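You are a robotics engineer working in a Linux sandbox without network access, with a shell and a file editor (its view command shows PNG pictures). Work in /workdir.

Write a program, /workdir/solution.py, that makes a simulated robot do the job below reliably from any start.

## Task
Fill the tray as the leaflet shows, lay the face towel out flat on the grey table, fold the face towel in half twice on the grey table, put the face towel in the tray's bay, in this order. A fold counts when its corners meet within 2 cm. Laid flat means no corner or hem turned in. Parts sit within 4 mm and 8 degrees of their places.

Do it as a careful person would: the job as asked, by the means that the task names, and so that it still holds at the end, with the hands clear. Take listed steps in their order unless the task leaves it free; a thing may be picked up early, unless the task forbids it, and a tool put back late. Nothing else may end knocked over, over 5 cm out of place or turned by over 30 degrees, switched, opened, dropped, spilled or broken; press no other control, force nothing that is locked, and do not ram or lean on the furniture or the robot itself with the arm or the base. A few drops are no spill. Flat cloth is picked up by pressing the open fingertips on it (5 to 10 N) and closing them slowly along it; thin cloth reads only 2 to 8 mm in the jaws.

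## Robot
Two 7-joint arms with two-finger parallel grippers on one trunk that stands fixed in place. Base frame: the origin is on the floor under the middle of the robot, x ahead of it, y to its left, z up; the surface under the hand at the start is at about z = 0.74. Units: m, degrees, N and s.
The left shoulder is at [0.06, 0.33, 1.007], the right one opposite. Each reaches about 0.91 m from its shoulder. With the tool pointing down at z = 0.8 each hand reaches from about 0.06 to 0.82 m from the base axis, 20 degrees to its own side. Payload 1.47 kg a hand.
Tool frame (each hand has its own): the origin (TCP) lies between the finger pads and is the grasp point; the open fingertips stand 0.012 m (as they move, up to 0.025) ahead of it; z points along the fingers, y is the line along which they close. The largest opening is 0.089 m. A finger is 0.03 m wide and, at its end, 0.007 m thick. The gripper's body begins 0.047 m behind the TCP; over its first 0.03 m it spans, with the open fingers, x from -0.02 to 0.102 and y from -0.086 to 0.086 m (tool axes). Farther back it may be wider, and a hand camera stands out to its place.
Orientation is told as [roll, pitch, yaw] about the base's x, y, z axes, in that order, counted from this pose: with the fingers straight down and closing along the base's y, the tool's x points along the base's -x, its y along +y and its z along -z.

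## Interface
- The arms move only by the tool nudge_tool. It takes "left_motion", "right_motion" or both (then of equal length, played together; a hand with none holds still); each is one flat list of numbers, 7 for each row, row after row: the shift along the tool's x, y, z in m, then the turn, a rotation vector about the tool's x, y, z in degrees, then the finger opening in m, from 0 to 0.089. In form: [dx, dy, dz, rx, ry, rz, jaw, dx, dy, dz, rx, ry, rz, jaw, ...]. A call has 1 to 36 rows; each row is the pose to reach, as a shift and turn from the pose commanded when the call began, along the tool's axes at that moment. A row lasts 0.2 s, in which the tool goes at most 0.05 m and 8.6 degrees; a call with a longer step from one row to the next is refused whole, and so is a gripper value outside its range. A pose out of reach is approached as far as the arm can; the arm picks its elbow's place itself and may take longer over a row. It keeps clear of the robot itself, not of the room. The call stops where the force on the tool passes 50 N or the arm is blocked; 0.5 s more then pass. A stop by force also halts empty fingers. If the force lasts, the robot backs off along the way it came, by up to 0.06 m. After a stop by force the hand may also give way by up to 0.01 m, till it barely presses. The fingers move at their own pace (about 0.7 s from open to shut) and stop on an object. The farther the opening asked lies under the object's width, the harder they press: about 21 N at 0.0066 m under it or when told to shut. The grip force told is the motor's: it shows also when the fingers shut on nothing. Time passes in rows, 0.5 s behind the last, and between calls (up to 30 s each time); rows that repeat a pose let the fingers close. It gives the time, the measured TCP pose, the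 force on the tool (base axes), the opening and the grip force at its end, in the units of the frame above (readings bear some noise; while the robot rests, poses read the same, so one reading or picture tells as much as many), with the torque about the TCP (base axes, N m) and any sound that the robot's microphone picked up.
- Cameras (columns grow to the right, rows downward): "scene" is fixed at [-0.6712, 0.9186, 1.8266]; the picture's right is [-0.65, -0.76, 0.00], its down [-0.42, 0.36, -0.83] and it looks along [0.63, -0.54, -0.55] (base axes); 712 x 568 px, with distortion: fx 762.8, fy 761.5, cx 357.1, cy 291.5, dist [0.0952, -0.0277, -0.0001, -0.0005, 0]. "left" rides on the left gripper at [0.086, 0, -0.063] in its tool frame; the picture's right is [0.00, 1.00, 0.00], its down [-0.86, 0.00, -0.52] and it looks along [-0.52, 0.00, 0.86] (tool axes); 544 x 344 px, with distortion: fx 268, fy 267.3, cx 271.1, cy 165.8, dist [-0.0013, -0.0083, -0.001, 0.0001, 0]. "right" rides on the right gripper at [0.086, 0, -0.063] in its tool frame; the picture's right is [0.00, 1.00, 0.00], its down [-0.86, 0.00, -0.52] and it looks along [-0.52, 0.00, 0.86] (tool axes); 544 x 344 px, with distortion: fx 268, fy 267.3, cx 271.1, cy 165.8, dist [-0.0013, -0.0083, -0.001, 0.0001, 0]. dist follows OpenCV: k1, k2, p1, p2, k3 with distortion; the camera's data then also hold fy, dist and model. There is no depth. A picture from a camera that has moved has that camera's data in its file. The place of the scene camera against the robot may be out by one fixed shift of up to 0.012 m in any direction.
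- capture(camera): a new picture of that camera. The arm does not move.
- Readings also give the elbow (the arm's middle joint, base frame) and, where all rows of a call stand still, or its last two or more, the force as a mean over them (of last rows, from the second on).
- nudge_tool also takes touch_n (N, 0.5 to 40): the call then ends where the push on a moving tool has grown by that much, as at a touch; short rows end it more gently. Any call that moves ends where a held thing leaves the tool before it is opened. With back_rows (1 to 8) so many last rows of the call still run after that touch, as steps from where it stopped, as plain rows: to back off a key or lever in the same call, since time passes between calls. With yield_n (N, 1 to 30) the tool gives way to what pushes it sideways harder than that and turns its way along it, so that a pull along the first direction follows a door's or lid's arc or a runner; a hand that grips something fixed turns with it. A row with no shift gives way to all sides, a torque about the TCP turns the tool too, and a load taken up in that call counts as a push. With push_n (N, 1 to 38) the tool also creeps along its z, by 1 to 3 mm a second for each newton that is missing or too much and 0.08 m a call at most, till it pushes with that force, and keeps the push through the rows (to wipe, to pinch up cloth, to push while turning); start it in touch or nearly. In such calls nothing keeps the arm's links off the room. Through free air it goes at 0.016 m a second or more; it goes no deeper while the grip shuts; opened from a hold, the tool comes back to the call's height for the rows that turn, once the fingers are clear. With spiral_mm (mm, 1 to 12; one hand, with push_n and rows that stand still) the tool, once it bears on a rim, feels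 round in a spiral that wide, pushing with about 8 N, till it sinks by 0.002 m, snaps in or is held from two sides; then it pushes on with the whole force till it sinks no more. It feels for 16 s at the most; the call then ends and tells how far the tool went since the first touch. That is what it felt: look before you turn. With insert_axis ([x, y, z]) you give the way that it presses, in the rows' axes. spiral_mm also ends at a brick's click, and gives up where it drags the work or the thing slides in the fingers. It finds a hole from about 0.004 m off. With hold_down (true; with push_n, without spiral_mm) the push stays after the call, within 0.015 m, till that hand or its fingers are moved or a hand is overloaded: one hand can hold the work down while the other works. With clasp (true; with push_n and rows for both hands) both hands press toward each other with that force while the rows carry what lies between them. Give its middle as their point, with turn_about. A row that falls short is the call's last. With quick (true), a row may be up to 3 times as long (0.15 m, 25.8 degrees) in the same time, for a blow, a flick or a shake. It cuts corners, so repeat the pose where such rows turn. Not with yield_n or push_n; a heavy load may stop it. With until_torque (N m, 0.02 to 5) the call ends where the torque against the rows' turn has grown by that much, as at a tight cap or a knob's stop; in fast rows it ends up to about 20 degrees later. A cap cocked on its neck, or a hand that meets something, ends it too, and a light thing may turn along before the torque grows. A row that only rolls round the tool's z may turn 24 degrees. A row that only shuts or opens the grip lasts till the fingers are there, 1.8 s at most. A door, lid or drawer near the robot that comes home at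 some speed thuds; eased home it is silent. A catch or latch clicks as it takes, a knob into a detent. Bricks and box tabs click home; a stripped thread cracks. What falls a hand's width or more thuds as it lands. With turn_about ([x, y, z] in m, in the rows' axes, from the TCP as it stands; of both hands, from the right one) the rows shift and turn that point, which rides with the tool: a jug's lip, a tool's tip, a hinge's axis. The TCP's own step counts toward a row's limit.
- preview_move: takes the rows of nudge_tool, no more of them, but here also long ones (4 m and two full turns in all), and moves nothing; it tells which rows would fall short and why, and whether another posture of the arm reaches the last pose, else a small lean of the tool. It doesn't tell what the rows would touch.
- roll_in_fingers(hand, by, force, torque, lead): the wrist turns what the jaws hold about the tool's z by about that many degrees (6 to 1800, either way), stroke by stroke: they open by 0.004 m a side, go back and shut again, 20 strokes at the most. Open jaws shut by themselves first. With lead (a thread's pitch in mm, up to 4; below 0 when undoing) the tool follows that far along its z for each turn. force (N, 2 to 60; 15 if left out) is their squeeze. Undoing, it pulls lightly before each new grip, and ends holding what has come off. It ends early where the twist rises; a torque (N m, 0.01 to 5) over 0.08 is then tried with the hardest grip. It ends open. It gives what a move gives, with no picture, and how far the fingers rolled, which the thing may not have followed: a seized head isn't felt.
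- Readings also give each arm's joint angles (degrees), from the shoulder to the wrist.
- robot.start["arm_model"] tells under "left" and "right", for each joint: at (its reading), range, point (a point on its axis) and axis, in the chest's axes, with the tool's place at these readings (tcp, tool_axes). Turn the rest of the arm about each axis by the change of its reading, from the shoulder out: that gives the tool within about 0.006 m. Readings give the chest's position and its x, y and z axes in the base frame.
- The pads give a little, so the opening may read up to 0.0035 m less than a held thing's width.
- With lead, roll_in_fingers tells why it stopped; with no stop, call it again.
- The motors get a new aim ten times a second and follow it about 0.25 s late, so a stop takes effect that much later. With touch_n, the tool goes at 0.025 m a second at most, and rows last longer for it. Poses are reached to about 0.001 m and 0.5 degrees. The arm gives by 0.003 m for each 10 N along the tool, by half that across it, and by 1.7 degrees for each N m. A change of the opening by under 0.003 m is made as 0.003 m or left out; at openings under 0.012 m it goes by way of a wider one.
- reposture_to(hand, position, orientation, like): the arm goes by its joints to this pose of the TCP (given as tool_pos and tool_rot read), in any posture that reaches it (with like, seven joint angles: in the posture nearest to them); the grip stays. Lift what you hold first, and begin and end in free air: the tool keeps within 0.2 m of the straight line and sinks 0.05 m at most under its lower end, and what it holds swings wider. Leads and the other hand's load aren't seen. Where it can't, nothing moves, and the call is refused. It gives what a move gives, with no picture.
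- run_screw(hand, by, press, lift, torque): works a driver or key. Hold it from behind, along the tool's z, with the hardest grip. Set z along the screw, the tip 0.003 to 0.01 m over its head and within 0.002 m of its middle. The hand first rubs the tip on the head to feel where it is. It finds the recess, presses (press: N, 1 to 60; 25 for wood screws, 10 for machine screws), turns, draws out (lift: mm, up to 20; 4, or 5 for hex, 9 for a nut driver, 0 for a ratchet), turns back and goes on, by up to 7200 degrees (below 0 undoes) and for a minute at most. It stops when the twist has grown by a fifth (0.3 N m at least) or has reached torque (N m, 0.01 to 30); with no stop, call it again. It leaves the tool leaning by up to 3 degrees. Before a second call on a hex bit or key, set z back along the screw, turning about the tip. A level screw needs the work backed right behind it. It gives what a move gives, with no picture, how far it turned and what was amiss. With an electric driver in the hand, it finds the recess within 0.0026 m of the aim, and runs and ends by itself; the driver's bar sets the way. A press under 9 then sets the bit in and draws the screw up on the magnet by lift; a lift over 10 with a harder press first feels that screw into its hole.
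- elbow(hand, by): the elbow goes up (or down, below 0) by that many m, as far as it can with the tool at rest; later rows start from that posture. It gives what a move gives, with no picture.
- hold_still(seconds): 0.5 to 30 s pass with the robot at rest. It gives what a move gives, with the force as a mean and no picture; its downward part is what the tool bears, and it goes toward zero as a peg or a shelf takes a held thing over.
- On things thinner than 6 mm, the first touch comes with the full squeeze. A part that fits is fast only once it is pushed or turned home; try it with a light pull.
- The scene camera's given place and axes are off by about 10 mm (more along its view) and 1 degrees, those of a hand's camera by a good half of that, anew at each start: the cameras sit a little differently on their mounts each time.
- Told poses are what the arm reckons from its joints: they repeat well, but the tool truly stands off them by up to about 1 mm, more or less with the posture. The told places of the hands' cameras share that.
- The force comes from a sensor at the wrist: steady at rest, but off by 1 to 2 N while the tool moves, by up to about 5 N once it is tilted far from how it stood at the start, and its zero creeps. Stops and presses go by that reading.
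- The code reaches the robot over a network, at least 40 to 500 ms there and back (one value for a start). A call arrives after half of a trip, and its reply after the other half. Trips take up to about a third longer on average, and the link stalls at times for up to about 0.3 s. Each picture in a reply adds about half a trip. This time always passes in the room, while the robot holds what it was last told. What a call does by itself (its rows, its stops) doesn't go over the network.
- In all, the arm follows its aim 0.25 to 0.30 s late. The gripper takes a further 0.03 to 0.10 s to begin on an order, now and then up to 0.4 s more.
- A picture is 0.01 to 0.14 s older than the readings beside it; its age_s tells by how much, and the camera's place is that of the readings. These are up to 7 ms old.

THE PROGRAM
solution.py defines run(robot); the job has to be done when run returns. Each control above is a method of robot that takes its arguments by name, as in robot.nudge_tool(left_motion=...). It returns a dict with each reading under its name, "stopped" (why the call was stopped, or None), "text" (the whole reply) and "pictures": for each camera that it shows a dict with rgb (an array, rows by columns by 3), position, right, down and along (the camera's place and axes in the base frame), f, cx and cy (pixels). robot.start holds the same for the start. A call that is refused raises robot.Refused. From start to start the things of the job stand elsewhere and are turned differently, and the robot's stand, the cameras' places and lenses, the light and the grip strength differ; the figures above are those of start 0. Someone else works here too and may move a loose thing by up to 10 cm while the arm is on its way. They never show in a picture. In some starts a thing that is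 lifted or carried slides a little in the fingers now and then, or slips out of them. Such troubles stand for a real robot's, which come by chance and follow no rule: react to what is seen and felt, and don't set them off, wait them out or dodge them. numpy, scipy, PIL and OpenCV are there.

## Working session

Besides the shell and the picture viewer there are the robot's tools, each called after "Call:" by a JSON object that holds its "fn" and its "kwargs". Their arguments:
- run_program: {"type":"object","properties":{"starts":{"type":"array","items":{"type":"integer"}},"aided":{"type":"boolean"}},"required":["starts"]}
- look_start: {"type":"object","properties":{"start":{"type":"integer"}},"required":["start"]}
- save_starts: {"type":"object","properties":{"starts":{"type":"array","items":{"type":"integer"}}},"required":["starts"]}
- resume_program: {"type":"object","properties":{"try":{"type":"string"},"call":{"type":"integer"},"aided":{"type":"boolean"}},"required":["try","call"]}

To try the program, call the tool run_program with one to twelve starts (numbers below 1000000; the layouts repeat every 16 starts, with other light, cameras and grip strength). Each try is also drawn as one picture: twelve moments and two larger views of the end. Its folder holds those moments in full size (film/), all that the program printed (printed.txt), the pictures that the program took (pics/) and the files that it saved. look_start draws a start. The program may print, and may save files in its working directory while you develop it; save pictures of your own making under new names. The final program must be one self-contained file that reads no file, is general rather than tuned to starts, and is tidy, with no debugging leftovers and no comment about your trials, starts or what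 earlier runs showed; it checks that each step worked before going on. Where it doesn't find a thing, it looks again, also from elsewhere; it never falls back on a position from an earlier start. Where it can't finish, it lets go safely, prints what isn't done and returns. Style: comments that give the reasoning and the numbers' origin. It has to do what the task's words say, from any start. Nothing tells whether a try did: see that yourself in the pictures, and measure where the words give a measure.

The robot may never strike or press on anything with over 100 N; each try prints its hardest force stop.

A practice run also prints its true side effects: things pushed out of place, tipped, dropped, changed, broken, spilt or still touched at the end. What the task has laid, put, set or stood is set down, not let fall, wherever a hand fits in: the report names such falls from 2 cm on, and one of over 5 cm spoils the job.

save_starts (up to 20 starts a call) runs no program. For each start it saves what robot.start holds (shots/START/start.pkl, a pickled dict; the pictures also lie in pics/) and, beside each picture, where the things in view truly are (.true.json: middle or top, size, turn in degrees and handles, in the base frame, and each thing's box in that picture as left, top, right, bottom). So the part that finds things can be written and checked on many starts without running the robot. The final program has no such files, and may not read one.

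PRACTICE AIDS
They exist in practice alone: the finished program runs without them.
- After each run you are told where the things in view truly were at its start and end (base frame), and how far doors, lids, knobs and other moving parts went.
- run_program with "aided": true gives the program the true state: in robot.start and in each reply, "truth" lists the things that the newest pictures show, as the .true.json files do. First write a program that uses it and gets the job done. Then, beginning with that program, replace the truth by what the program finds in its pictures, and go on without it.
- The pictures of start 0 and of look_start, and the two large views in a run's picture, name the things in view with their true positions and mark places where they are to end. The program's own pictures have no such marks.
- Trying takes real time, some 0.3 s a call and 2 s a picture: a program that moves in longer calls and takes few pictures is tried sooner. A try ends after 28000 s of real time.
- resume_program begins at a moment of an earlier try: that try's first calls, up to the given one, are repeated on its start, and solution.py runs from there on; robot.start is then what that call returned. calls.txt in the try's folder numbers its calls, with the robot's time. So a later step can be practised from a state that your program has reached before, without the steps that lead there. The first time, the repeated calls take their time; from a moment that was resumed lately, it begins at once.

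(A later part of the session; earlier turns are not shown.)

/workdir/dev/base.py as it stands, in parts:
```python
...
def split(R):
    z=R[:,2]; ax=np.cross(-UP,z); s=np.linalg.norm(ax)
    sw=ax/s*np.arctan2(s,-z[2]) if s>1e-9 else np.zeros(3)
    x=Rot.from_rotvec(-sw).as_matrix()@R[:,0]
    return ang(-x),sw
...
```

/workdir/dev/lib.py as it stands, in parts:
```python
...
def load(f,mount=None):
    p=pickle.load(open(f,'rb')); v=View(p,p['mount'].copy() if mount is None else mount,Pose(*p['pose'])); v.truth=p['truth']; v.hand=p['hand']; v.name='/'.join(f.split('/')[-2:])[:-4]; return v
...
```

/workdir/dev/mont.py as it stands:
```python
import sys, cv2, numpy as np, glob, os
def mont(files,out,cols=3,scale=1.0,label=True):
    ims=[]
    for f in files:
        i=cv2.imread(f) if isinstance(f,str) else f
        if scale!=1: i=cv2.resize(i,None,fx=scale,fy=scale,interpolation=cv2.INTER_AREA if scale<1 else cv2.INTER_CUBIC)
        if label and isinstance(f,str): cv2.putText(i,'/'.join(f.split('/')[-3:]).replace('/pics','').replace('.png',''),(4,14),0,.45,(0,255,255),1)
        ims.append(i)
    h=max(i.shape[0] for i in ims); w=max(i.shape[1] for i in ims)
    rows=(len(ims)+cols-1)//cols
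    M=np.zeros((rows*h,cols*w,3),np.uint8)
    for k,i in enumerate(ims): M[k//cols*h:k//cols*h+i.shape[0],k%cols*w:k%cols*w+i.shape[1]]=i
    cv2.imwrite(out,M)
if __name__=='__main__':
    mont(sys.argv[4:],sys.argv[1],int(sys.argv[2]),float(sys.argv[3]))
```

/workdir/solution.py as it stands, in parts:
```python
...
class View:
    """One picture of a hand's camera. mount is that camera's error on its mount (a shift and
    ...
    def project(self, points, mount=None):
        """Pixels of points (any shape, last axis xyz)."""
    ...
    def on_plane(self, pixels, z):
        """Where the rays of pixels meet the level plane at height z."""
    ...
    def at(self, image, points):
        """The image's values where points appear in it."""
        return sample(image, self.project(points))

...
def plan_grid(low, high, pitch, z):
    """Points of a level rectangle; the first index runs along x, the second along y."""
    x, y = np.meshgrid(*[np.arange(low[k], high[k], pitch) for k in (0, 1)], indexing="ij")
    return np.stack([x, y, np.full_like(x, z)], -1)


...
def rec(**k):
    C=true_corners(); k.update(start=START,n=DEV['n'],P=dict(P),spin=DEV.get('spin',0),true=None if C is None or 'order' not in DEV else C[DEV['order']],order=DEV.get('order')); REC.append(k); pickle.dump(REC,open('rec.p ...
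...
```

```bash
cd /workdir; cat > dev/stagepics.py <<'E'
import sys,glob,pickle,cv2,numpy as np
sys.path[:0]=['/workdir','/workdir/dev']
from mont import mont
import solution as S
run,stage=sys.argv[1],int(sys.argv[2]); half=float(sys.argv[3]) if len(sys.argv)>3 else .11
ims=[]
for d in sorted(glob.glob('runs/%s_start*'%run)):
    try: R=[r for r in pickle.load(open(d+'/rec.pkl','rb')) if r['stage']==stage]
    except Exception: continue
    for r in R:
        fs=[f for f in sorted(glob.glob(d+'/p*_left.pkl')) if int(f.split('/p')[-1].split('_')[0])<=r['n']]
        p=pickle.load(open(fs[-int(sys.argv[4]) if len(sys.argv)>4 else -3],'rb')); v=S.View(p,p['mount'],None); m=r['quad'].mean(0)
        g=S.plan_grid(m[:2]-half,m[:2]+half,half/185,S.TABLE+(.016 if stage>1 else .008)+.006*(stage==3))[::-1,::-1]
        im=np.stack([v.at(v.rgb[...,k],g) for k in (2,1,0)],-1); im=np.ascontiguousarray(np.clip(np.nan_to_num(im)*170-30,0,255).astype(np.uint8))
        for k,c in zip((4,3,1,2)[::1],r['true'][[1,0,2,3]]):
            q=v.on_plane(v.project(c),g[0,0,2]); cv2.circle(im,(int((g[0,0,1]-q[1])/half*185),int((g[0,0,0]-q[0])/half*185)),2,[(0,0,255),(0,255,255),(0,255,0),(255,128,0)][k-1],-1)
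        cv2.putText(im,d.split('start')[1],(3,360),0,.6,(0,255,255),2); ims.append(im)
mont(ims,'tmp/m.png',4,1.0)
E
python3 dev/stagepics.py 030 2; rm -f log.txt
```

```text
(no output)
```

View /workdir/tmp/m.png

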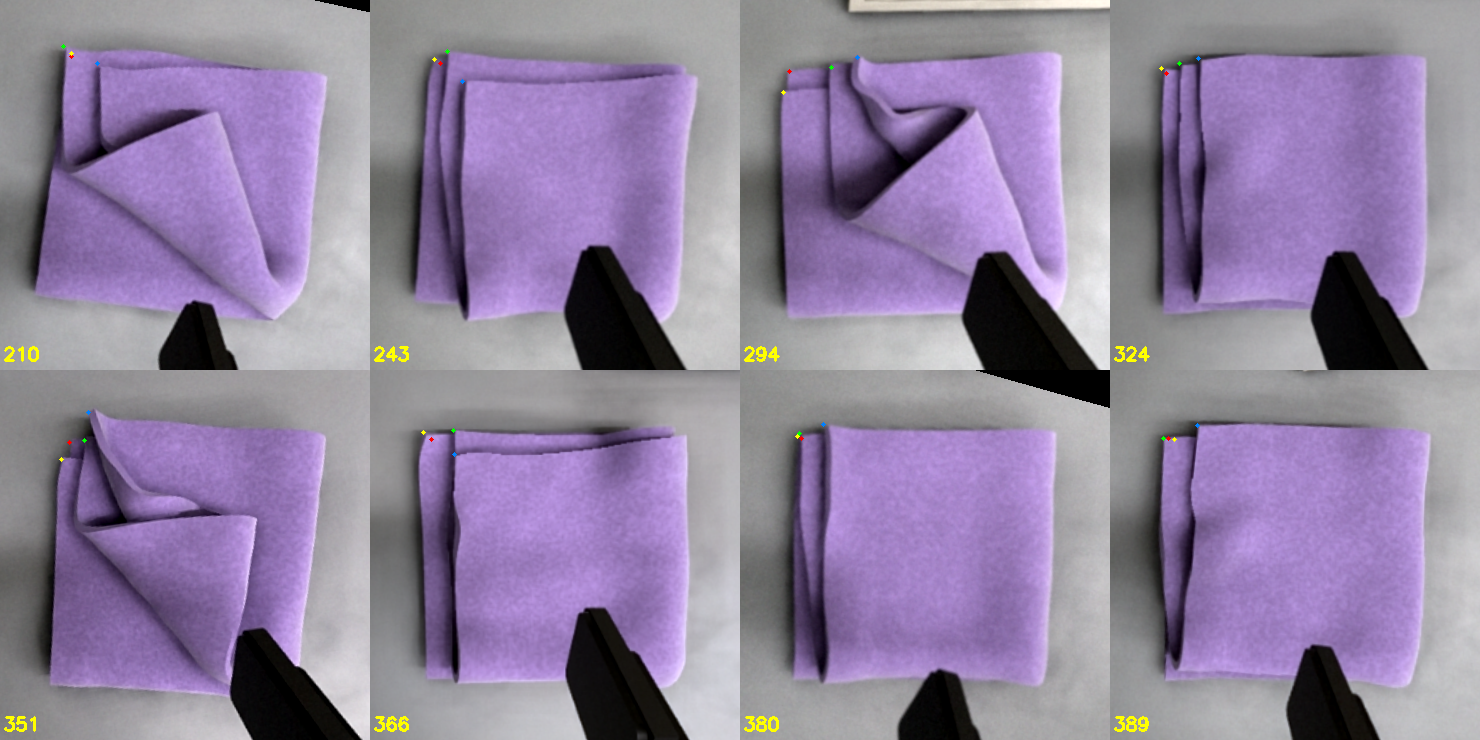

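```bash
cd /workdir; wc -l src/*.py dev/*.py; cat src/10_geometry.py src/20_view.py src/30_robot.py
```

```text
   185 src/10_geometry.py
   121 src/20_view.py
   131 src/30_robot.py
   229 src/40_things.py
   119 src/45_cloth.py
   236 src/50_room.py
   201 src/60_fill.py
   243 src/70_towel.py
   142 src/80_fold.py
   158 dev/base.py
    25 dev/col.py
    23 dev/crop.py
    28 dev/e1.py
    24 dev/e10.py
     5 dev/e11.py
    26 dev/e12.py
    27 dev/e2.py
    32 dev/e3.py
    29 dev/e4.py
    29 dev/e5.py
    12 dev/e6.py
    30 dev/e7.py
    26 dev/e8.py
    17 dev/e9.py
     5 dev/f1.py
    54 dev/fit_dims.py
     7 dev/g1.py
    13 dev/g2.py
    19 dev/g3.py
    90 dev/g4.py
    36 dev/g5.py
    89 dev/hooks.py
    25 dev/layouts.py
     9 dev/lib.py
     5 dev/looks.py
    25 dev/mock.py
    15 dev/mont.py
    23 dev/ov.py
    29 dev/st1.py
    18 dev/stagepics.py
     3 dev/t.py
    16 dev/view.py
  2579 total
from collections import namedtuple
from functools import cached_property

import cv2
import numpy as np
from scipy import ndimage
from scipy.optimize import least_squares
from scipy.spatial.transform import Rotation

# ---------------------------------------------------------------------------------------
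# Geometry. Metres and degrees in the robot's base frame unless said otherwise.
# ---------------------------------------------------------------------------------------

TABLE = 0.74                                  # height of the table top, from the job's data
UP = np.array([0.0, 0.0, 1.0])
HANDS = ("left", "right")
OTHER = {"left": "right", "right": "left"}
SHOULDER = {"left": np.array([0.06, 0.33, 1.007]), "right": np.array([0.06, -0.33, 1.007])}
FINGERS_DOWN = np.diag([-1.0, 1.0, -1.0])     # the tool's axes at roll = pitch = yaw = 0
OPEN = 0.089
CAMERA_AT = np.array([0.086, 0.0, -0.063])    # a hand's camera in its tool frame
CAMERA_PITCH = 31.3                           # its view against the fingers: asin(0.52)

# A hand's pose, told by the point midway between the fingertips: they touch things first.
Pose = namedtuple("Pose", "tip axes jaw")


class Unfinished(Exception):
    """A step cannot be done; the text says why."""


def best_of(options):
    """The option whose first entry, its score, is the highest."""
    return max(options, key=lambda option: option[0])


def unit(v):
    return np.asarray(v, float) / max(np.linalg.norm(v), 1e-12)


def level(v):
    """The horizontal part of a vector."""
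    return np.array([v[0], v[1], 0.0])


def at_height(p, z):
    return np.array([p[0], p[1], z])


def span(v):
    """Horizontal length."""
    return float(np.hypot(v[0], v[1]))


def heading(degrees):
    return np.array([np.cos(np.radians(degrees)), np.sin(np.radians(degrees)), 0.0])


def bearing(v):
    return float(np.degrees(np.arctan2(v[1], v[0])))


def wrap(degrees):
    return (degrees + 180.0) % 360.0 - 180.0


def turn(vector):
    """Rotation matrix of a rotation vector in degrees."""
    return Rotation.from_rotvec(vector, degrees=True).as_matrix()


def leaned(axes, by, toward):
    """The same tool axes with the fingers swung from straight down toward a bearing."""
    return turn(np.cross(heading(toward), UP) * by) @ axes


def facing(yaw, lean=0.0, toward=0.0):
    """Tool axes with the camera looking along the bearing yaw and the jaws closing across it."""
    return leaned(turn(UP * yaw) @ FINGERS_DOWN, lean, toward)


def yaw_and_swing(axes):
    """Splits tool axes into a yaw about the vertical and the swing (rotation vector) after it."""
    pivot = np.cross(-UP, axes[:, 2])
    swing = unit(pivot) * np.degrees(np.arctan2(np.linalg.norm(pivot), -axes[2, 2]))
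    return bearing(turn(-swing) @ -axes[:, 0]), swing


def tip_lead(jaw):
    """How far the fingertips stand ahead of the TCP. They swing on 55 mm links, which gives
    the stated 12 mm when open and 25 mm at most."""
    return np.sqrt(0.055 ** 2 - (jaw / 2 - 0.0086) ** 2) - 0.030


def tcp_of(pose):
    return pose.tip - pose.axes[:, 2] * tip_lead(pose.jaw)


def opened(pose, jaw):
    """The pose after the jaws alone have moved: the TCP stays, the fingertips swing."""
    return Pose(tcp_of(pose) + pose.axes[:, 2] * tip_lead(jaw), pose.axes, jaw)


def raised(pose, by):
    return pose._replace(tip=pose.tip + UP * by)


def at_least(pose, z):
    return raised(pose, max(0.0, z - pose.tip[2]))


def stretch_of(hand, pose):
    """From the shoulder to the wrist joint, which by the arm model lies 0.247 behind the TCP
    and 0.076 off the tool's axis."""
    along = pose.axes[:, 2]
    v = tcp_of(pose) - 0.247 * along - SHOULDER[hand]
    axial = v @ along
    return np.hypot(axial, np.linalg.norm(v - axial * along) - 0.076)


def in_reach(hand, pose):
    """The elbow allows a stretch of 0.12 to 0.649; near both ends the arm moves badly."""
    return 0.17 < stretch_of(hand, pose) < 0.632


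def wrist_twist(hand, pose):
    """The yaw against the arm's own bearing, 0 to 360: the last joint ends near 0 and 360."""
    return (yaw_and_swing(pose.axes)[0] - bearing(pose.tip - SHOULDER[hand])) % 360.0


def twist_ok(hand, pose, margin=25.0):
    return margin < wrist_twist(hand, pose) < 360.0 - margin


def reaching(hand, tip, axes, jaw):
    """The pose asked for, leaned from or toward the shoulder just as far as the reach needs."""
    tip = np.asarray(tip, float)
    way = -1 if stretch_of(hand, Pose(tip, axes, jaw)) < 0.4 else 1
    for lean in range(0, 66):
        pose = Pose(tip, leaned(axes, way * lean, bearing(tip - SHOULDER[hand])), jaw)
        if in_reach(hand, pose):
            break
    return pose


def drawn_in(hand, pose):
    """A pose on the way somewhere, shifted level toward the shoulder as far as the reach needs."""
    for _ in range(30):
        if stretch_of(hand, pose) < 0.632:
            break
        pose = pose._replace(tip=pose.tip + 0.005 * unit(level(SHOULDER[hand] - pose.tip)))
    return pose


def looking(hand, target, distance, yaw):
    """The pose that shows a target to a hand's camera from straight above, or else swung round
    the target toward or away from the shoulder as far as an easy reach needs."""
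    target = np.asarray(target, float)
    axes = facing(yaw, CAMERA_PITCH, yaw + 180.0)
    offset = UP * distance + axes @ (UP * tip_lead(OPEN) - CAMERA_AT)
    for by in sorted(range(-40, 61, 2), key=abs):
        swing = leaned(np.eye(3), by, bearing(target - SHOULDER[hand]))
        pose = Pose(target + swing @ offset, swing @ axes, OPEN)
        if 0.27 < stretch_of(hand, pose) < 0.62:
            break
    return pose


def hand_balls(pose):
    """Centres and radii of balls that cover a gripper, as the other hand's camera shows it:
    x, y in the tool's axes, distance behind the fingertips, radius."""
    pad, link = pose.jaw / 2 + 0.006, 0.05 + 0.3 * pose.jaw
    paired = [(x, pad, back, 0.007) for x in (-0.008, 0.008) for back in (0.007, 0.02, 0.033)]
    paired += [(0, pad + 0.002, 0.047, 0.013), (0, (pad + link) / 2, 0.062, 0.011),
               (0, link, 0.078, 0.011), (0, 0.028, 0.089, 0.028), (0, 0.02, 0.13, 0.036)]
    single = [(0, 0, 0.089, 0.028), (0, 0, 0.18, 0.046), (0, 0, 0.24, 0.06),     # palm, wrist
              (-0.04, 0, 0.12, 0.025), (0.06, 0, 0.125, 0.012), (0.095, 0, 0.097, 0.023)]
    balls = np.vstack([paired, np.array(paired) * [1, -1, 1, 1], single])
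    return pose.tip + (balls[:, :3] * [1, 1, -1]) @ pose.axes.T, balls[:, 3]


def hands_gap(one, other):
    (centres, radii), (others, their_radii) = hand_balls(one), hand_balls(other)
    return float((np.linalg.norm(centres[:, None] - others, axis=2) - radii[:, None] - their_radii).min())


# ---------------------------------------------------------------------------------------
# Pictures
# ---------------------------------------------------------------------------------------

# A tint is (ln red/green, ln blue/green) against the grey of the table, which takes out both
# shade and the camera's colour cast. Each stuff has a range of hues (the tint's angle, in
# degrees) and of strengths (its length), set round the tint that it shows in the pictures.
STUFF = {
    "wood": ((-74, -54), (0.25, 0.85)),       # (0.22, -0.45)
    "towel": ((42, 85), (0.17, 0.80)),        # (0.18, 0.35)
    "yellow": ((-92, -75), (0.50, 2.00)),     # (0.13, -0.76)
    "pink": ((-12, 28), (0.30, 1.20)),        # (0.52, 0.08)
    "orange": ((-64, -30), (0.72, 2.50)),     # (0.61, -0.77)
    "green": ((-160, -110), (0.35, 1.50)),    # (-0.48, -0.53)
    "blue": ((110, 150), (0.28, 1.20)),       # (-0.30, 0.35)
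    "grey": ((-180, 180), (0.00, 0.13)),
}


def sample(image, pixels):
    """The image between its pixels; NaN outside it."""
    flat = np.asarray(pixels, np.float32).reshape(-1, 2)
    values = ndimage.map_coordinates(image, flat.T[::-1], np.float32, order=1, cval=np.nan)
    return values.reshape(np.shape(pixels)[:-1])


class View:
    """One picture of a hand's camera. mount is that camera's error on its mount (a shift and
    a rotation vector in its own axes); it is shared, so older views gain from a calibration."""

    def __init__(self, picture, mount, pose):
        self.mount, self.pose = mount, pose
        self.told_place = np.asarray(picture["position"], float)
        told = np.column_stack([picture[k] for k in ("right", "down", "along")])
        self.told_axes = Rotation.from_matrix(told).as_matrix()
        self.focal = np.array([picture["f"], picture.get("fy", picture["f"])])
        self.centre = np.array([picture["cx"], picture["cy"]])
        self.dist = np.asarray(picture.get("dist", np.zeros(5)), float)

        # Exposure and cast change with each picture. The table is the commonest near-grey
        # in it; no cast is stronger than 0.16, and the 2 levels added calm the darkest pixels.
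        rgb = np.asarray(picture["rgb"], np.float32) + 2.0
        few = rgb[::4, ::4].reshape(-1, 3)
        cast = np.log(few[:, ::2] / few[:, 1:2]) - [0.02, -0.06]
        greys = few[(np.abs(cast).max(1) < 0.16) & (few[:, 1] > 50)]
        self.rgb = rgb / (np.median(greys, 0) if len(greys) > 200 else np.float32(120.0))
        smooth = cv2.GaussianBlur(self.rgb, (0, 0), 0.8)
        self.light, self.white = smooth.mean(2), smooth.min(2)
        self.warmth = smooth[..., 0] - smooth[..., 2]
        red, blue = (np.log(smooth[..., k] / smooth[..., 1]) for k in (0, 2))
        self.hue, self.strength = np.degrees(np.arctan2(blue, red)), np.hypot(red, blue)

        # The hand's own fingers: black, and reaching in from the picture's lower edge.
        dark = (self.light < 0.42) & (self.strength < 0.22)
        dark[:len(dark) // 2] = False
        parts = ndimage.label(ndimage.binary_opening(dark, iterations=2))[0]
        fingers = np.isin(parts, parts[-3]) & (parts > 0)
        self.hidden = ndimage.binary_dilation(ndimage.binary_fill_holes(fingers), iterations=4)

    def masked(self, image):
        return np.where(self.hidden, np.float32(np.nan), image.astype(np.float32))

    def shows(self, stuff):
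        """1 where the picture has that stuff's colour, 0 where not, NaN behind the fingers."""
        (low, high), (weak, strong) = STUFF[stuff]
        return self.masked((self.hue >= low) & (self.hue <= high) & (self.light > 0.12)
                           & (self.strength >= weak) & (self.strength <= strong))

    def frame(self, mount=None):
        mount = self.mount if mount is None else mount
        return self.told_place + self.told_axes @ mount[:3], self.told_axes @ turn(mount[3:])

    @property
    def place(self):
        return self.frame()[0]

    def project(self, points, mount=None):
        """Pixels of points (any shape, last axis xyz)."""
        place, axes = self.frame(mount)
        local = (np.asarray(points) - place) @ axes
        depth = np.maximum(local[..., 2], 1e-3)
        x, y = local[..., 0] / depth, local[..., 1] / depth
        k1, k2, p1, p2, k3 = self.dist
        r2 = np.minimum(x * x + y * y, 2.0)   # the lens model only holds inside the picture
        radial = 1 + r2 * (k1 + r2 * (k2 + r2 * k3))
        bent = [x * radial + 2 * p1 * x * y + p2 * (r2 + 2 * x * x),
                y * radial + 2 * p2 * x * y + p1 * (r2 + 2 * y * y)]
        return np.stack(bent, -1) * self.focal + self.centre

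    def on_plane(self, pixels, z):
        """Where the rays of pixels meet the level plane at height z."""
        pixels = np.asarray(pixels, float)
        ideal = cv2.undistortPoints(((pixels - self.centre) / self.focal).reshape(-1, 1, 2),
                                    np.eye(3), self.dist).reshape(-1, 2)
        place, axes = self.frame()
        rays = np.column_stack([ideal, np.ones(len(ideal))]) @ axes.T
        reach = (z - place[2]) / np.minimum(rays[:, 2], -1e-3)
        return (place + rays * reach[:, None]).reshape(pixels.shape[:-1] + (3,))

    def at(self, image, points):
        """The image's values where points appear in it."""
        return sample(image, self.project(points))

    def edges(self, image, points, outward, reach, least):
        """Looks up to reach pixels to both sides of a model's level edge for the steepest
        outward fall of the image, if it is at least that much a pixel. Gives which points
        have one, its pixel, and the edge's normal in the picture."""
        here = self.project(points)
        along = self.project(points + 1e-4 * np.cross(UP, outward)) - here
        normal = along[:, ::-1] * [1, -1] / np.linalg.norm(along, axis=1, keepdims=True)
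        normal *= np.sign(np.sum(normal * (self.project(points + 1e-4 * outward) - here), 1))[:, None]
        offsets = np.arange(-reach - 1, reach + 1.1, 0.5)
        profile = sample(self.masked(image), here[:, None] + normal[:, None] * offsets[:, None])
        fall = np.nan_to_num(profile[:, :-2] - profile[:, 2:])
        best = 1 + np.argmax(fall[:, 1:-1] * np.exp(-(offsets[2:-2] / reach) ** 2), 1)
        before, peak, after = (fall[np.arange(len(best)), best + k] for k in (-1, 0, 1))
        nudge = np.clip((after - before) / np.maximum(4 * peak - 2 * before - 2 * after, 1e-6), -1, 1)
        found = (peak > least) & np.isfinite(profile[:, np.abs(offsets) <= 4]).all(1)
        return found, here + normal * (offsets[best + 1] + 0.5 * nudge)[:, None], normal

# ---------------------------------------------------------------------------------------
# Moving
# ---------------------------------------------------------------------------------------

class Arms:
    """Moves the hands through absolute poses and keeps the newest readings."""

    def __init__(self, robot):
        self.robot = robot
        self.now = robot.start
        self.jaw = {hand: min(OPEN, self.now[hand + "_width"]) for hand in HANDS}
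        self.shut = {hand: False for hand in HANDS}   # squeezing, whatever the poses' jaw says
        self.mount = {hand: np.zeros(6) for hand in HANDS}

    def call(self, control, **arguments):
        reply = getattr(self.robot, control)(**arguments)
        if "left_tool_pos" in reply:
            self.now = reply
        return reply

    def width(self, hand):
        return self.now[hand + "_width"]

    def force(self, hand):
        return np.array(self.now.get(hand + "_mean force", self.now[hand + "_ft_force"]))

    def pose(self, hand):
        """The measured pose, with the opening last asked for."""
        turned = Rotation.from_euler("xyz", self.now[hand + "_tool_rot"], degrees=True)
        axes = turned.as_matrix() @ FINGERS_DOWN
        tip = self.now[hand + "_tool_pos"] + axes[:, 2] * tip_lead(self.jaw[hand])
        return Pose(tip, axes, self.jaw[hand])

    def look(self, hand):
        picture = self.call("capture", camera=hand)["pictures"][hand]
        return View(picture, self.mount[hand], self.pose(hand))

    def play(self, rows, **options):
        """Sends rows (hand: poses) as they are, as shifts and turns from the present pose."""
        for hand, poses in rows.items():
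            here = self.pose(hand)
            flat = []
            for pose in poses:
                flat += list(here.axes.T @ (tcp_of(pose) - tcp_of(here)))
                flat += list(Rotation.from_matrix(here.axes.T @ pose.axes).as_rotvec(degrees=True))
                flat.append(0.0 if self.shut[hand] else min(max(pose.jaw, 0.0), OPEN))
            options[hand + "_motion"] = [float(v) for v in flat]
        reply = self.call("nudge_tool", **options)
        for hand, poses in rows.items():
            self.jaw[hand] = poses[-1].jaw
        return reply

    def legs(self, hand, ways):
        """Each leg to the ways as (start, end, start yaw, end yaw). The yaws are counted on,
        so that the hand turns the way round that its last joint allows."""
        start = self.pose(hand)
        joint = self.now[hand + "_joint angles"][6] * (1 if hand == "left" else -1)
        rough = bearing(start.tip - SHOULDER[hand]) + 180.0 + joint
        yaw = rough + wrap(yaw_and_swing(start.axes)[0] - rough)
        for end in ways:
            goal = bearing(end.tip - SHOULDER[hand]) + wrist_twist(hand, end)
            if abs(wrap(goal - yaw)) < 20.0:
                goal = yaw + wrap(goal - yaw)
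            yield start, end, yaw, goal
            start, yaw = end, goal

    def rows(self, ways, step=0.04, twist=8.0):
        """Rows that take the hands together through their ways (hand: pose or list of poses)
        by at most step metres and twist degrees each."""
        ways = {hand: [w] if isinstance(w, Pose) else w for hand, w in ways.items()}
        rows = {hand: [] for hand in ways}
        for together in zip(*[self.legs(hand, w) for hand, w in ways.items()]):
            count = 1
            for start, end, yaw, goal in together:
                swing = np.linalg.norm(yaw_and_swing(end.axes)[1] - yaw_and_swing(start.axes)[1])
                angle = abs(goal - yaw) + swing
                length = max(np.linalg.norm(end.tip - start.tip),
                             np.linalg.norm(tcp_of(end) - tcp_of(start)))
                count = max(count, int(np.ceil(max(length / step, angle / twist) - 1e-6)))
            for hand, (start, end, yaw, goal) in zip(ways, together):
                first, last = yaw_and_swing(start.axes)[1], yaw_and_swing(end.axes)[1]
                for f in np.arange(1, count + 1) / count:
                    axes = turn(first + f * (last - first)) @ facing(yaw + f * (goal - yaw))
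                    rows[hand].append(Pose(start.tip + f * (end.tip - start.tip), axes,
                                           start.jaw + f * (end.jaw - start.jaw)))
        return rows

    def go(self, ways, step=0.04, twist=8.0, **options):
        """Moves the hands through their ways. Tells whether they got there unstopped."""
        rows = self.rows(ways, step, twist)
        total = len(next(iter(rows.values())))
        for part in np.array_split(np.arange(total), -(-total // 36)):   # 36 rows fit a call
            reply = self.play({hand: [r[i] for i in part] for hand, r in rows.items()}, **options)
            if reply["stopped"] or not all(self.near(h, r[part[-1]]) for h, r in rows.items()):
                return False
        return True

    def grip(self, hand, width):
        """Shuts the jaws on something about that wide. Tells whether they hold it."""
        self.shut[hand] = True
        self.play({hand: [opened(self.pose(hand), width)]})
        return self.holds(hand, width)

    def holds(self, hand, width):
        return -0.005 < self.width(hand) - width < 0.003   # the pads give by up to 3.5 mm

    def release(self, hand, jaw):
        self.shut[hand] = False
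        self.play({hand: [opened(self.pose(hand), jaw)]})

    def wound(self, hand):
        """Whether the upper arm has swung over backward. The first joint's range then ends
        just where the arm points ahead."""
        return abs(self.now[hand + "_joint angles"][0]) > 115

    def unwind(self, hand, pose):
        """Goes to a pose by the joints, into the plain posture: elbow up, nothing twisted."""
        angles = Rotation.from_matrix(pose.axes @ FINGERS_DOWN).as_euler("xyz", degrees=True)
        try:
            self.call("reposture_to", hand=hand, position=[float(v) for v in tcp_of(pose)],
                      orientation=[float(v) for v in angles],
                      like=[0.0, 20.0, 0.0, 110.0, 0.0, 80.0, 0.0])
        except self.robot.Refused:
            pass

    def near(self, hand, pose, within=0.012, degrees=3.0):
        here = self.pose(hand)
        angle = np.degrees(Rotation.from_matrix(here.axes.T @ pose.axes).magnitude())
        return np.linalg.norm(here.tip - pose.tip) < within and angle < degrees
```

```bash
cd /workdir; cat src/45_cloth.py src/50_room.py
```

```text
# ---------------------------------------------------------------------------------------
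# Seeing the towel
# ---------------------------------------------------------------------------------------

SIDE, LAYER = 0.297, 0.006                    # the spread towel's side; the thickness of a layer

# A point of the outline that stands out. inward halves its angle; corner, 0 to 1, tells how
# much it looks like one of the towel's own corners and not like the end of a fold.
Vertex = namedtuple("Vertex", "point inward corner")


def fit_line(points):
    """A point of the best line through points, and its direction from the first to the last."""
    middle = points.mean(0)
    way = np.linalg.svd(points - middle, full_matrices=False)[2][0]
    return middle, way * np.sign(way @ (points[-1] - points[0]))


def meeting(one, other):
    """Where two level lines cross."""
    (a, u), (b, v) = one, other
    slant = np.cross(u, v)[2]
    return a + u * np.cross(b - a, v)[2] / (slant if abs(slant) > 1e-3 else 1e-3)


class Cloth:
    """The towel in views that differ by a shift of the camera. outline runs round it
    anticlockwise in 1 mm steps, or is None where they don't show it."""

    def __init__(self, views, around):
        self.views, self.outline, pitch = views, None, 0.001
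        grid = plan_grid(around[:2] - 0.33, around[:2] + 0.33, pitch, TABLE + LAYER / 2)
        # How purple a pixel is: 0 on the table, 1 on the towel. Half-way is the towel's edge.
        self.purple = [v.masked(np.clip(v.strength * np.cos(np.radians(v.hue - 63)) / 0.39, 0, 1)
                                * (np.abs(v.hue - 63) < 40)) for v in views]
        plans = [v.at(image, grid) for v, image in zip(views, self.purple)]
        plan = np.nan_to_num(np.fmin.reduce(plans))   # any view that sees past it rules it out
        solid = ndimage.binary_opening(ndimage.gaussian_filter(plan, 0.8) > 0.5)
        rims = cv2.findContours(np.uint8(solid), cv2.RETR_EXTERNAL, cv2.CHAIN_APPROX_NONE)[0]
        rim = max(rims, key=cv2.contourArea, default=None)
        if rim is None or cv2.contourArea(rim) * pitch ** 2 < 0.1 * SIDE ** 2:
            return
        self.share = cv2.contourArea(rim) * pitch ** 2 / SIDE ** 2
        points = ndimage.gaussian_filter1d(grid[rim[:, 0, 1], rim[:, 0, 0]], 1.0, axis=0, mode="wrap")
        if np.cross(points, np.roll(points, -1, 0))[:, 2].sum() < 0:
            points = points[::-1]
        run = np.r_[0, np.cumsum(np.linalg.norm(np.diff(points, axis=0), axis=1))]
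        self.outline = np.column_stack([np.interp(np.arange(0, run[-1], pitch), run, c) for c in points.T])
        self.middle = (self.outline.min(0) + self.outline.max(0)) / 2
        # The weave, freed from shading, for matching the views.
        self.weave = []
        for view in views:
            light = np.log(view.rgb.sum(2))
            fine = cv2.GaussianBlur(light, (0, 0), 0.7) - cv2.GaussianBlur(light, (0, 0), 3.0)
            self.weave.append(view.masked(fine / np.sqrt(cv2.GaussianBlur(fine ** 2, (0, 0), 3.0) + 1e-6)))

    def lift(self, point):
        """The point of the cloth that the view most nearly overhead shows at a place of the
        plan: along that ray, where a 16 mm patch of weave and outline agrees in all views."""
        seeing = [k for k, v in enumerate(self.views) if np.isfinite(v.at(self.purple[k], point))]
        first = min(seeing or [0], key=lambda k: span(self.views[k].place - point))
        eye, heights = self.views[first].place, TABLE + np.arange(-0.004, 0.08, 0.001)
        patch = point + plan_grid((-0.008, -0.008), (0.0081, 0.0081), 0.001, 0.0).reshape(-1, 3)
        rays = eye + (patch - eye) * ((heights - eye[2]) / (point[2] - eye[2]))[:, None, None]
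        weave, purple = (np.array([v.at(image, rays) for v, image in zip(self.views, images)])
                         for images in (self.weave, self.purple))
        misses = np.nan_to_num(((weave - weave[first]) * purple[first]) ** 2, nan=1.5)
        misses += np.nan_to_num(10 * (purple - purple[first]) ** 2)
        return rays[np.argmin(misses.sum((0, 2)))].mean(0)

    def stretch(self, first, last):
        return self.outline[np.arange(first, last) % len(self.outline)]

    @cached_property
    def vertices(self):
        """Where the outline turns by 30 degrees or more within 20 mm to each side."""
        before, after = (np.roll(self.outline, k, 0) - self.outline for k in (20, -20))
        bend = np.degrees(np.arctan2(np.cross(after, before)[:, 2], -np.sum(before * after, 1)))
        found = []
        for k in np.flatnonzero((bend > 30) & (bend == ndimage.maximum_filter1d(bend, 41, mode="wrap"))):
            sides = self.stretch(k - 36, k - 5), self.stretch(k + 6, k + 37)
            lines = [fit_line(side) for side in sides]
            angle = np.degrees(np.arccos(np.clip(-lines[0][1] @ lines[1][1], -1, 1)))
            crooked = max(np.abs(np.cross(s - a, u)[:, 2]).max() for s, (a, u) in zip(sides, lines))
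            blunt = span(meeting(*lines) - self.outline[k])
            inward = unit(lines[1][1] - lines[0][1])
            near, far = (self.lift(self.outline[k] + inward * d) for d in (0.012, 0.028))
            # A corner is square, sharp, straight-sided and one layer high.
            odd = [(angle - 90) / 20, max(blunt - 0.002, 0) / 0.005, crooked / 0.004,
                   max(near[2] - TABLE - LAYER - 0.002, 0) / 0.003, max(far[2] - TABLE - LAYER, 0) / 0.016]
            found.append(Vertex(near - inward * 0.012, inward, float(np.exp(-np.sum(np.square(odd)) / 2))))
            self.notes = getattr(self, 'notes', []) + [(angle, blunt * 1e3, crooked * 1e3, (near[2] - TABLE) * 1e3, (far[2] - TABLE) * 1e3)]  #DEV
        return found

    def quadrangle(self):
        """The corners of the four lines that the outline follows, anticlockwise from the near
        right one, and how far the outline strays from those lines."""
        box = cv2.boxPoints(cv2.minAreaRect(np.float32(self.outline[:, :2])))
        ends = sorted(np.argmin(np.linalg.norm(self.outline[:, :2] - b, axis=1)) for b in box)
        ends.append(ends[0] + len(self.outline))
        if np.diff(ends).min() < 40:
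            return None, 1.0
        sides = [self.stretch(a, b) for a, b in zip(ends, ends[1:])]
        lines = [fit_line(side[8:-8]) for side in sides]
        corners = np.array([meeting(lines[k - 1], lines[k]) for k in range(4)])
        stray = max(np.abs(np.cross(s - a, u)[:, 2]).max() for s, (a, u) in zip(sides, lines))
        stray = max(stray, *(span(c - s[0]) for c, s in zip(corners, sides)))
        return np.roll(corners, -np.argmin(corners[:, 0] + corners[:, 1]), 0), stray

    def flat(self):
        """The corners if it lies spread out, else None. Cloth does not stretch, so a fold or a
        ridge shows as a short side or a dent, and a turned-in corner is blunt or thick."""
        corners, stray = self.quadrangle()
        if corners is None or sum(v.corner > 0.3 for v in self.vertices) < 4:
            return None
        sides = np.linalg.norm(corners - np.roll(corners, 1, 0), axis=1)
        log('  quad', rnd(sides), 'stray %.4f share %.3f' % (stray, self.share))  #DEV
        return corners if stray < 0.007 and sides.min() > SIDE - 0.008 else None

# ---------------------------------------------------------------------------------------
# What stands where, and moving among it
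# ---------------------------------------------------------------------------------------

OVER_ALL = TABLE + 0.115                      # 24 mm over the tallest part in its pocket


class Room:
    """Keeps the places of the things on the table up to date and the hands clear of them."""

    def __init__(self, arms):
        self.arms = arms
        self.tray = self.leaflet = self.edge = None
        self.feet = {}                        # standing part: the middle of its underside
        self.seated = set()                   # parts that are in their places

    def surface(self, point):
        """The point under this one at which a part would come to rest."""
        u, v, _ = self.tray.local(point)
        if abs(u) > TRAY_HALF[0] or abs(v) > TRAY_HALF[1]:
            return at_height(point, TABLE)
        sunk = u < BLOCK_U or any(np.hypot(u - POCKET_U, v - p.pocket) < p.radius / 2 for p in PARTS)
        return at_height(point, TABLE + (TRAY_FLOOR if sunk else BLOCK_TOP))

    def gap(self, centres, radii, but=()):
        """The least distance of balls from the things on the table, but for those named."""
        gaps = [np.full(len(radii), 1.0)]
        if self.tray and self.tray not in but:
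            local = self.tray.local(centres)
            out = np.c_[np.abs(local[:, :2]) - TRAY_HALF, local[:, 2] - WALL_TOP]
            hollow = (np.abs(local[:, :2] - [BAY_U, 0.0]) - BAY_HALF).max(1)
            gaps.append(np.hypot(np.linalg.norm(np.maximum(out, 0), axis=1), np.minimum(hollow, 0)))
        if self.leaflet:                      # taken as a solid wedge on its 0.193 deep base
            local = self.leaflet.local(centres)
            face = local @ unit([-LEAFLET[2], 0.0, LEAFLET[1]])
            out = np.c_[np.maximum(face, local[:, 0] - 0.193), np.abs(local[:, 1]) - LEAFLET[0],
                        local[:, 2] - LEAFLET[2]]
            gaps.append(np.linalg.norm(np.maximum(out, 0), axis=1) + np.minimum(out.max(1), 0))
        for part, foot in self.feet.items():
            if part not in but:
                off = centres - foot
                for radius, height in ((part.radius, part.body), (part.top, part.height)):
                    out = np.c_[np.hypot(off[:, 0], off[:, 1]) - radius, off[:, 2] - height]
                    gaps.append(np.linalg.norm(np.maximum(out, 0), axis=1))
        return float((np.min(gaps, 0) - radii).min())

    def route(self, hand, goal, height=OVER_ALL):
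        """Up, across and down to a goal; round the leaflet on the robot's side if need be."""
        up, over = (at_least(p, height) for p in (self.arms.pose(hand), goal))
        across = self.arms.rows({hand: [up, over]})[hand]
        halfway = min(across, key=lambda p: np.linalg.norm(2 * p.tip - up.tip - over.tip))
        routes = []
        for back in (0.0, 0.05, 0.1, 0.15, 0.2):
            way = [up, drawn_in(hand, halfway._replace(tip=halfway.tip - [back, 0, 0])), over]
            gap = min(self.gap(*hand_balls(p)) for p in self.arms.rows({hand: way})[hand])
            routes.append((min(gap, 0.02) - back / 100, way + [goal]))
            if gap >= 0.02:
                break
        return max(routes, key=lambda r: r[0])[1]

    def travel(self, goals):
        """Takes empty hands to poses. An arm that has wound itself up is set right by its
        joints, high up and near its shoulder, where the swing of that meets nothing."""
        self.arms.go({hand: self.route(hand, goal) for hand, goal in goals.items()}, 0.045)
        for hand, goal in goals.items():
            if not self.arms.near(hand, goal) and not self.arms.wound(hand):
                self.arms.go({hand: self.route(hand, goal)})
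            if self.arms.wound(hand) or not self.arms.near(hand, goal):
                way = bearing(goal.tip - SHOULDER[hand])
                home = Pose(at_height(SHOULDER[hand], TABLE + 0.3) + heading(way) * 0.38,
                            facing(way + 180), self.arms.jaw[hand])
                log('UNWIND', hand, self.arms.now[hand + '_joint angles'])  #DEV
                self.arms.go({hand: self.route(hand, home)}, 0.045)
                self.arms.unwind(hand, home)
                log('  unwound', hand, self.arms.now[hand + '_joint angles'])  #DEV
                if not self.arms.go({hand: self.route(hand, goal)}, 0.045):
                    raise Unfinished(f"the {hand} arm cannot get to {np.round(goal.tip, 2)}")

    def carry(self, hand, goal, load, radius):
        """Carries a part to above a goal, no higher than 22 mm over what lies on the way, so
        that it does not fall far if it slips. load: points of its axis, in the tool's axes."""
        def clear(pose):
            centres, radii = hand_balls(pose)
            centres = np.vstack([centres, pose.tip + load @ pose.axes.T])
            radii = np.r_[radii, np.full(len(load), radius)]
            return min(self.gap(centres, radii), np.min(centres[:, 2] - radii) - TABLE) > 0.022

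        start = self.arms.pose(hand)
        halfway = self.route(hand, goal)[1]
        halfway = halfway._replace(tip=at_height(halfway.tip, goal.tip[2]))
        low = [start] + [drawn_in(hand, p) for p in self.arms.rows({hand: [halfway, goal]}, 0.025)[hand]]
        lifts = [next((h for h in np.arange(0.01, 0.125, 0.01) if clear(raised(p, h))), 0.12) for p in low]
        return self.arms.go({hand: [raised(p, h) for p, h in
                                    zip(low, ndimage.maximum_filter1d(lifts, 3))]}, 0.03)

    def vantage(self, hand, target, distance, twist=0.0):
        """A looking pose, with the wrist turned by twist from the middle of its range."""
        target = at_height(target, TABLE)
        return looking(hand, target, distance, bearing(target - SHOULDER[hand]) + 180.0 + twist)

    def view(self, hand, target, distance, twist=0.0):
        self.travel({hand: self.vantage(hand, target, distance, twist)})
        return self.arms.look(hand)

    def parking(self, hand):
        """Out at its own side, high over the table."""
        return self.vantage(hand, [0.42, SHOULDER[hand][1] * (2.0 if hand == "left" else 1.5)], 0.40)

    def park(self, hand):
        self.travel({hand: self.parking(hand)})

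    def depth(self, right, left):
        """The x up to which the table is free of the leaflet between two values of y."""
        if self.leaflet is None:
            return self.edge + 0.37
        foot = self.leaflet.world(leaflet_face(np.linspace(-1, 1, 22), 0.0))
        return min(foot[(foot[:, 1] > right) & (foot[:, 1] < left), 0], default=self.edge + 0.6)

    def survey(self):
        """Finds the tray, calibrates both cameras on it, then finds the leaflet and the parts."""
        views = {hand: [] for hand in HANDS}
        # From 0.45 up, a picture covers 0.55 of the table's depth and 0.9 of its width.
        for x, y in ((0.68, 0.27), (0.44, 0.30), (0.55, 0.18), (0.55, 0.48)):
            self.travel({h: self.vantage(h, [x, y * np.sign(SHOULDER[h][1])], 0.45) for h in HANDS})
            for hand in HANDS:
                views[hand].append(self.arms.look(hand))
            self.tray = spot_tray(views["left"] + views["right"])
            if self.tray and len(views["left"]) > 1:
                break
        if self.tray is None:
            raise Unfinished("the tray was not found")
        wide = views["left"] + views["right"]
        for hand, rounds in (("left", ((0.30, -60), (0.28, 60), (0.22, 0))),
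                             ("right", ((0.28, 75), (0.28, -75), (0.19, 0)))):
            self.park(OTHER[hand])
            views[hand] += self.calibrate(hand, views[hand], rounds)
        self.leaflet = spot_leaflet(wide, self.tray)
        self.edge = spot_table_edge(wide, self.tray)
        self.spot_parts(views["right"])
        log('tray', rnd(self.tray), 'edge', self.edge, 'leaflet', self.leaflet and rnd(self.leaflet), {p.name: rnd(f) for p, f in self.feet.items()})  #DEV

    def calibrate(self, hand, earlier, rounds):
        """Turning the camera parts its sideways error from the tray's place, and changing its
        height parts its tilt from its shift. If the fit is poor, the tray was moved meanwhile."""
        for _ in range(3):
            views = [self.view(hand, self.tray.world([0.05, 0, 0]), distance, twist)
                     for distance, twist in rounds]
            self.arms.mount[hand][:] = 0.0
            self.tray = spot_tray(views[-2:]) or self.tray
            self.tray = fit_tray(self.tray, earlier + views, (25, 10, 6, 3, 3), True)[0]
            counts = [fit_tray(self.tray, [view], (3,))[1] for view in views]
            log('calibrated', hand, rnd(self.arms.mount[hand] * [1e3, 1e3, 1e3, 1, 1, 1], 1), rnd(self.tray, 4), counts)  #DEV
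            if min(counts) > 90:              # of 280 edge points, a picture shows about 200
                return views
            earlier = []
        raise Unfinished(f"the {hand} camera could not be calibrated on the tray")

    def on_leaflet(self, view, point):
        if self.leaflet is None:
            return False
        corners = self.leaflet.world(leaflet_face(np.array([-1, 1, 1, -1]), np.array([0, 0, 1, 1])))
        rim = np.vstack([np.linspace(corners[k - 1], corners[k], 8) for k in range(4)])
        return cv2.pointPolygonTest(np.float32(view.project(rim)),
                                    tuple(np.float32(view.project(point))), False) > 0

    def spot_parts(self, views, bases=(TABLE,)):
        """Brings the places of the loose standing parts up to date. A top counts where the
        part was before, or where some view shows the part's colour under it."""
        for part in [p for p in PARTS if p not in self.seated]:
            known, found = self.feet.get(part), []
            for view in views:
                middle = view.on_plane(view.centre, TABLE)[:2]
                wide = 1.1 * (view.place[2] - TABLE)
                for base in bases:
                    for foot in spot_tops(view, part, middle - wide, middle + wide, base):
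                        foot, share = fit_top(view, part, self.surface(foot))
                        colour = max(body_colour(other, part, foot) for other in views)
                        same = known is not None and span(foot - known) < 0.004
                        if share > 0.7 and (same or colour > 0.25) and self.may_lie(view, foot):
                            found.append((same + colour - np.linalg.norm(view.place - foot), foot))
            if found:
                self.feet[part] = max(found, key=lambda f: f[0])[1]

    def may_lie(self, view, point):
        """Whether a part seen there is real: not print on the leaflet, not on another table."""
        return (np.all(point[:2] > WORK_AREA[0]) and np.all(point[:2] < WORK_AREA[1])
                and not self.on_leaflet(view, point))

    def search(self, part, last=None):
        """Looks for a part round a place, then over all the table on the tray's side. A
        standing part is noted; of a fallen bottle, the middle and the cap's bearing are given."""
        last = self.feet.pop(part, last)
        places = [] if last is None else [(last, 0.3, 0), (last + [0.08, -0.05, 0], 0.33, 50)]
        places += [(self.tray.world([u, v, 0]), 0.4, twist) for u, v, twist in (
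            (0.25, -0.2, 0), (-0.05, -0.25, 40), (0.1, -0.38, -40), (0.3, -0.05, 0), (0.0, 0.15, 0))]
        views = []
        for place, distance, twist in places:
            views = views[-2:] + [self.view("right", place, distance, twist)]
            self.spot_parts(views, (TABLE, TABLE + BLOCK_TOP))
            lying = part in BOTTLES and part not in self.feet and spot_lying(views[-1], part, TABLE)
            if lying and self.may_lie(views[-1], lying[0]):
                # Seen aslant, a standing bottle looks the same, so look from straight above.
                views.append(self.view("right", lying[0], 0.22))
                self.spot_parts(views[-2:], (TABLE, TABLE + BLOCK_TOP))
                lying = spot_lying(views[-1], part, self.surface(lying[0])[2])
                if lying and part not in self.feet:
                    return lying[0], cap_bearing(views, part, *lying)
            if part in self.feet:
                return None
        raise Unfinished(f"the {part.name} was not found")

    def track_tray(self, view):
        """Refits the tray in a close view. Tells whether it still stands about where it did."""
        tray, count = fit_tray(self.tray, [view], (6, 3))
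        log('track', count, rnd((np.array(tray) - self.tray) * [1e3, 1e3, 1], 2))  #DEV
        if count < 60:                        # less than two pockets' worth of edge points
            return False
        self.move_tray(tray)
        return True

    def refind_tray(self, hand):
        for distance, twist in ((0.38, 0), (0.42, 50), (0.42, -50)):
            view = self.view(hand, self.tray.world([0.03, 0, 0]), distance, twist)
            rough = spot_tray([view])
            if rough:
                tray, count = fit_tray(rough, [view], (15, 6, 3))
                if count > 60:
                    return self.move_tray(tray)
        raise Unfinished("the tray was lost from sight")

    def move_tray(self, tray):
        for part in self.seated:
            self.feet[part] = tray.world(self.tray.local(self.feet[part]))
        self.tray = tray
```

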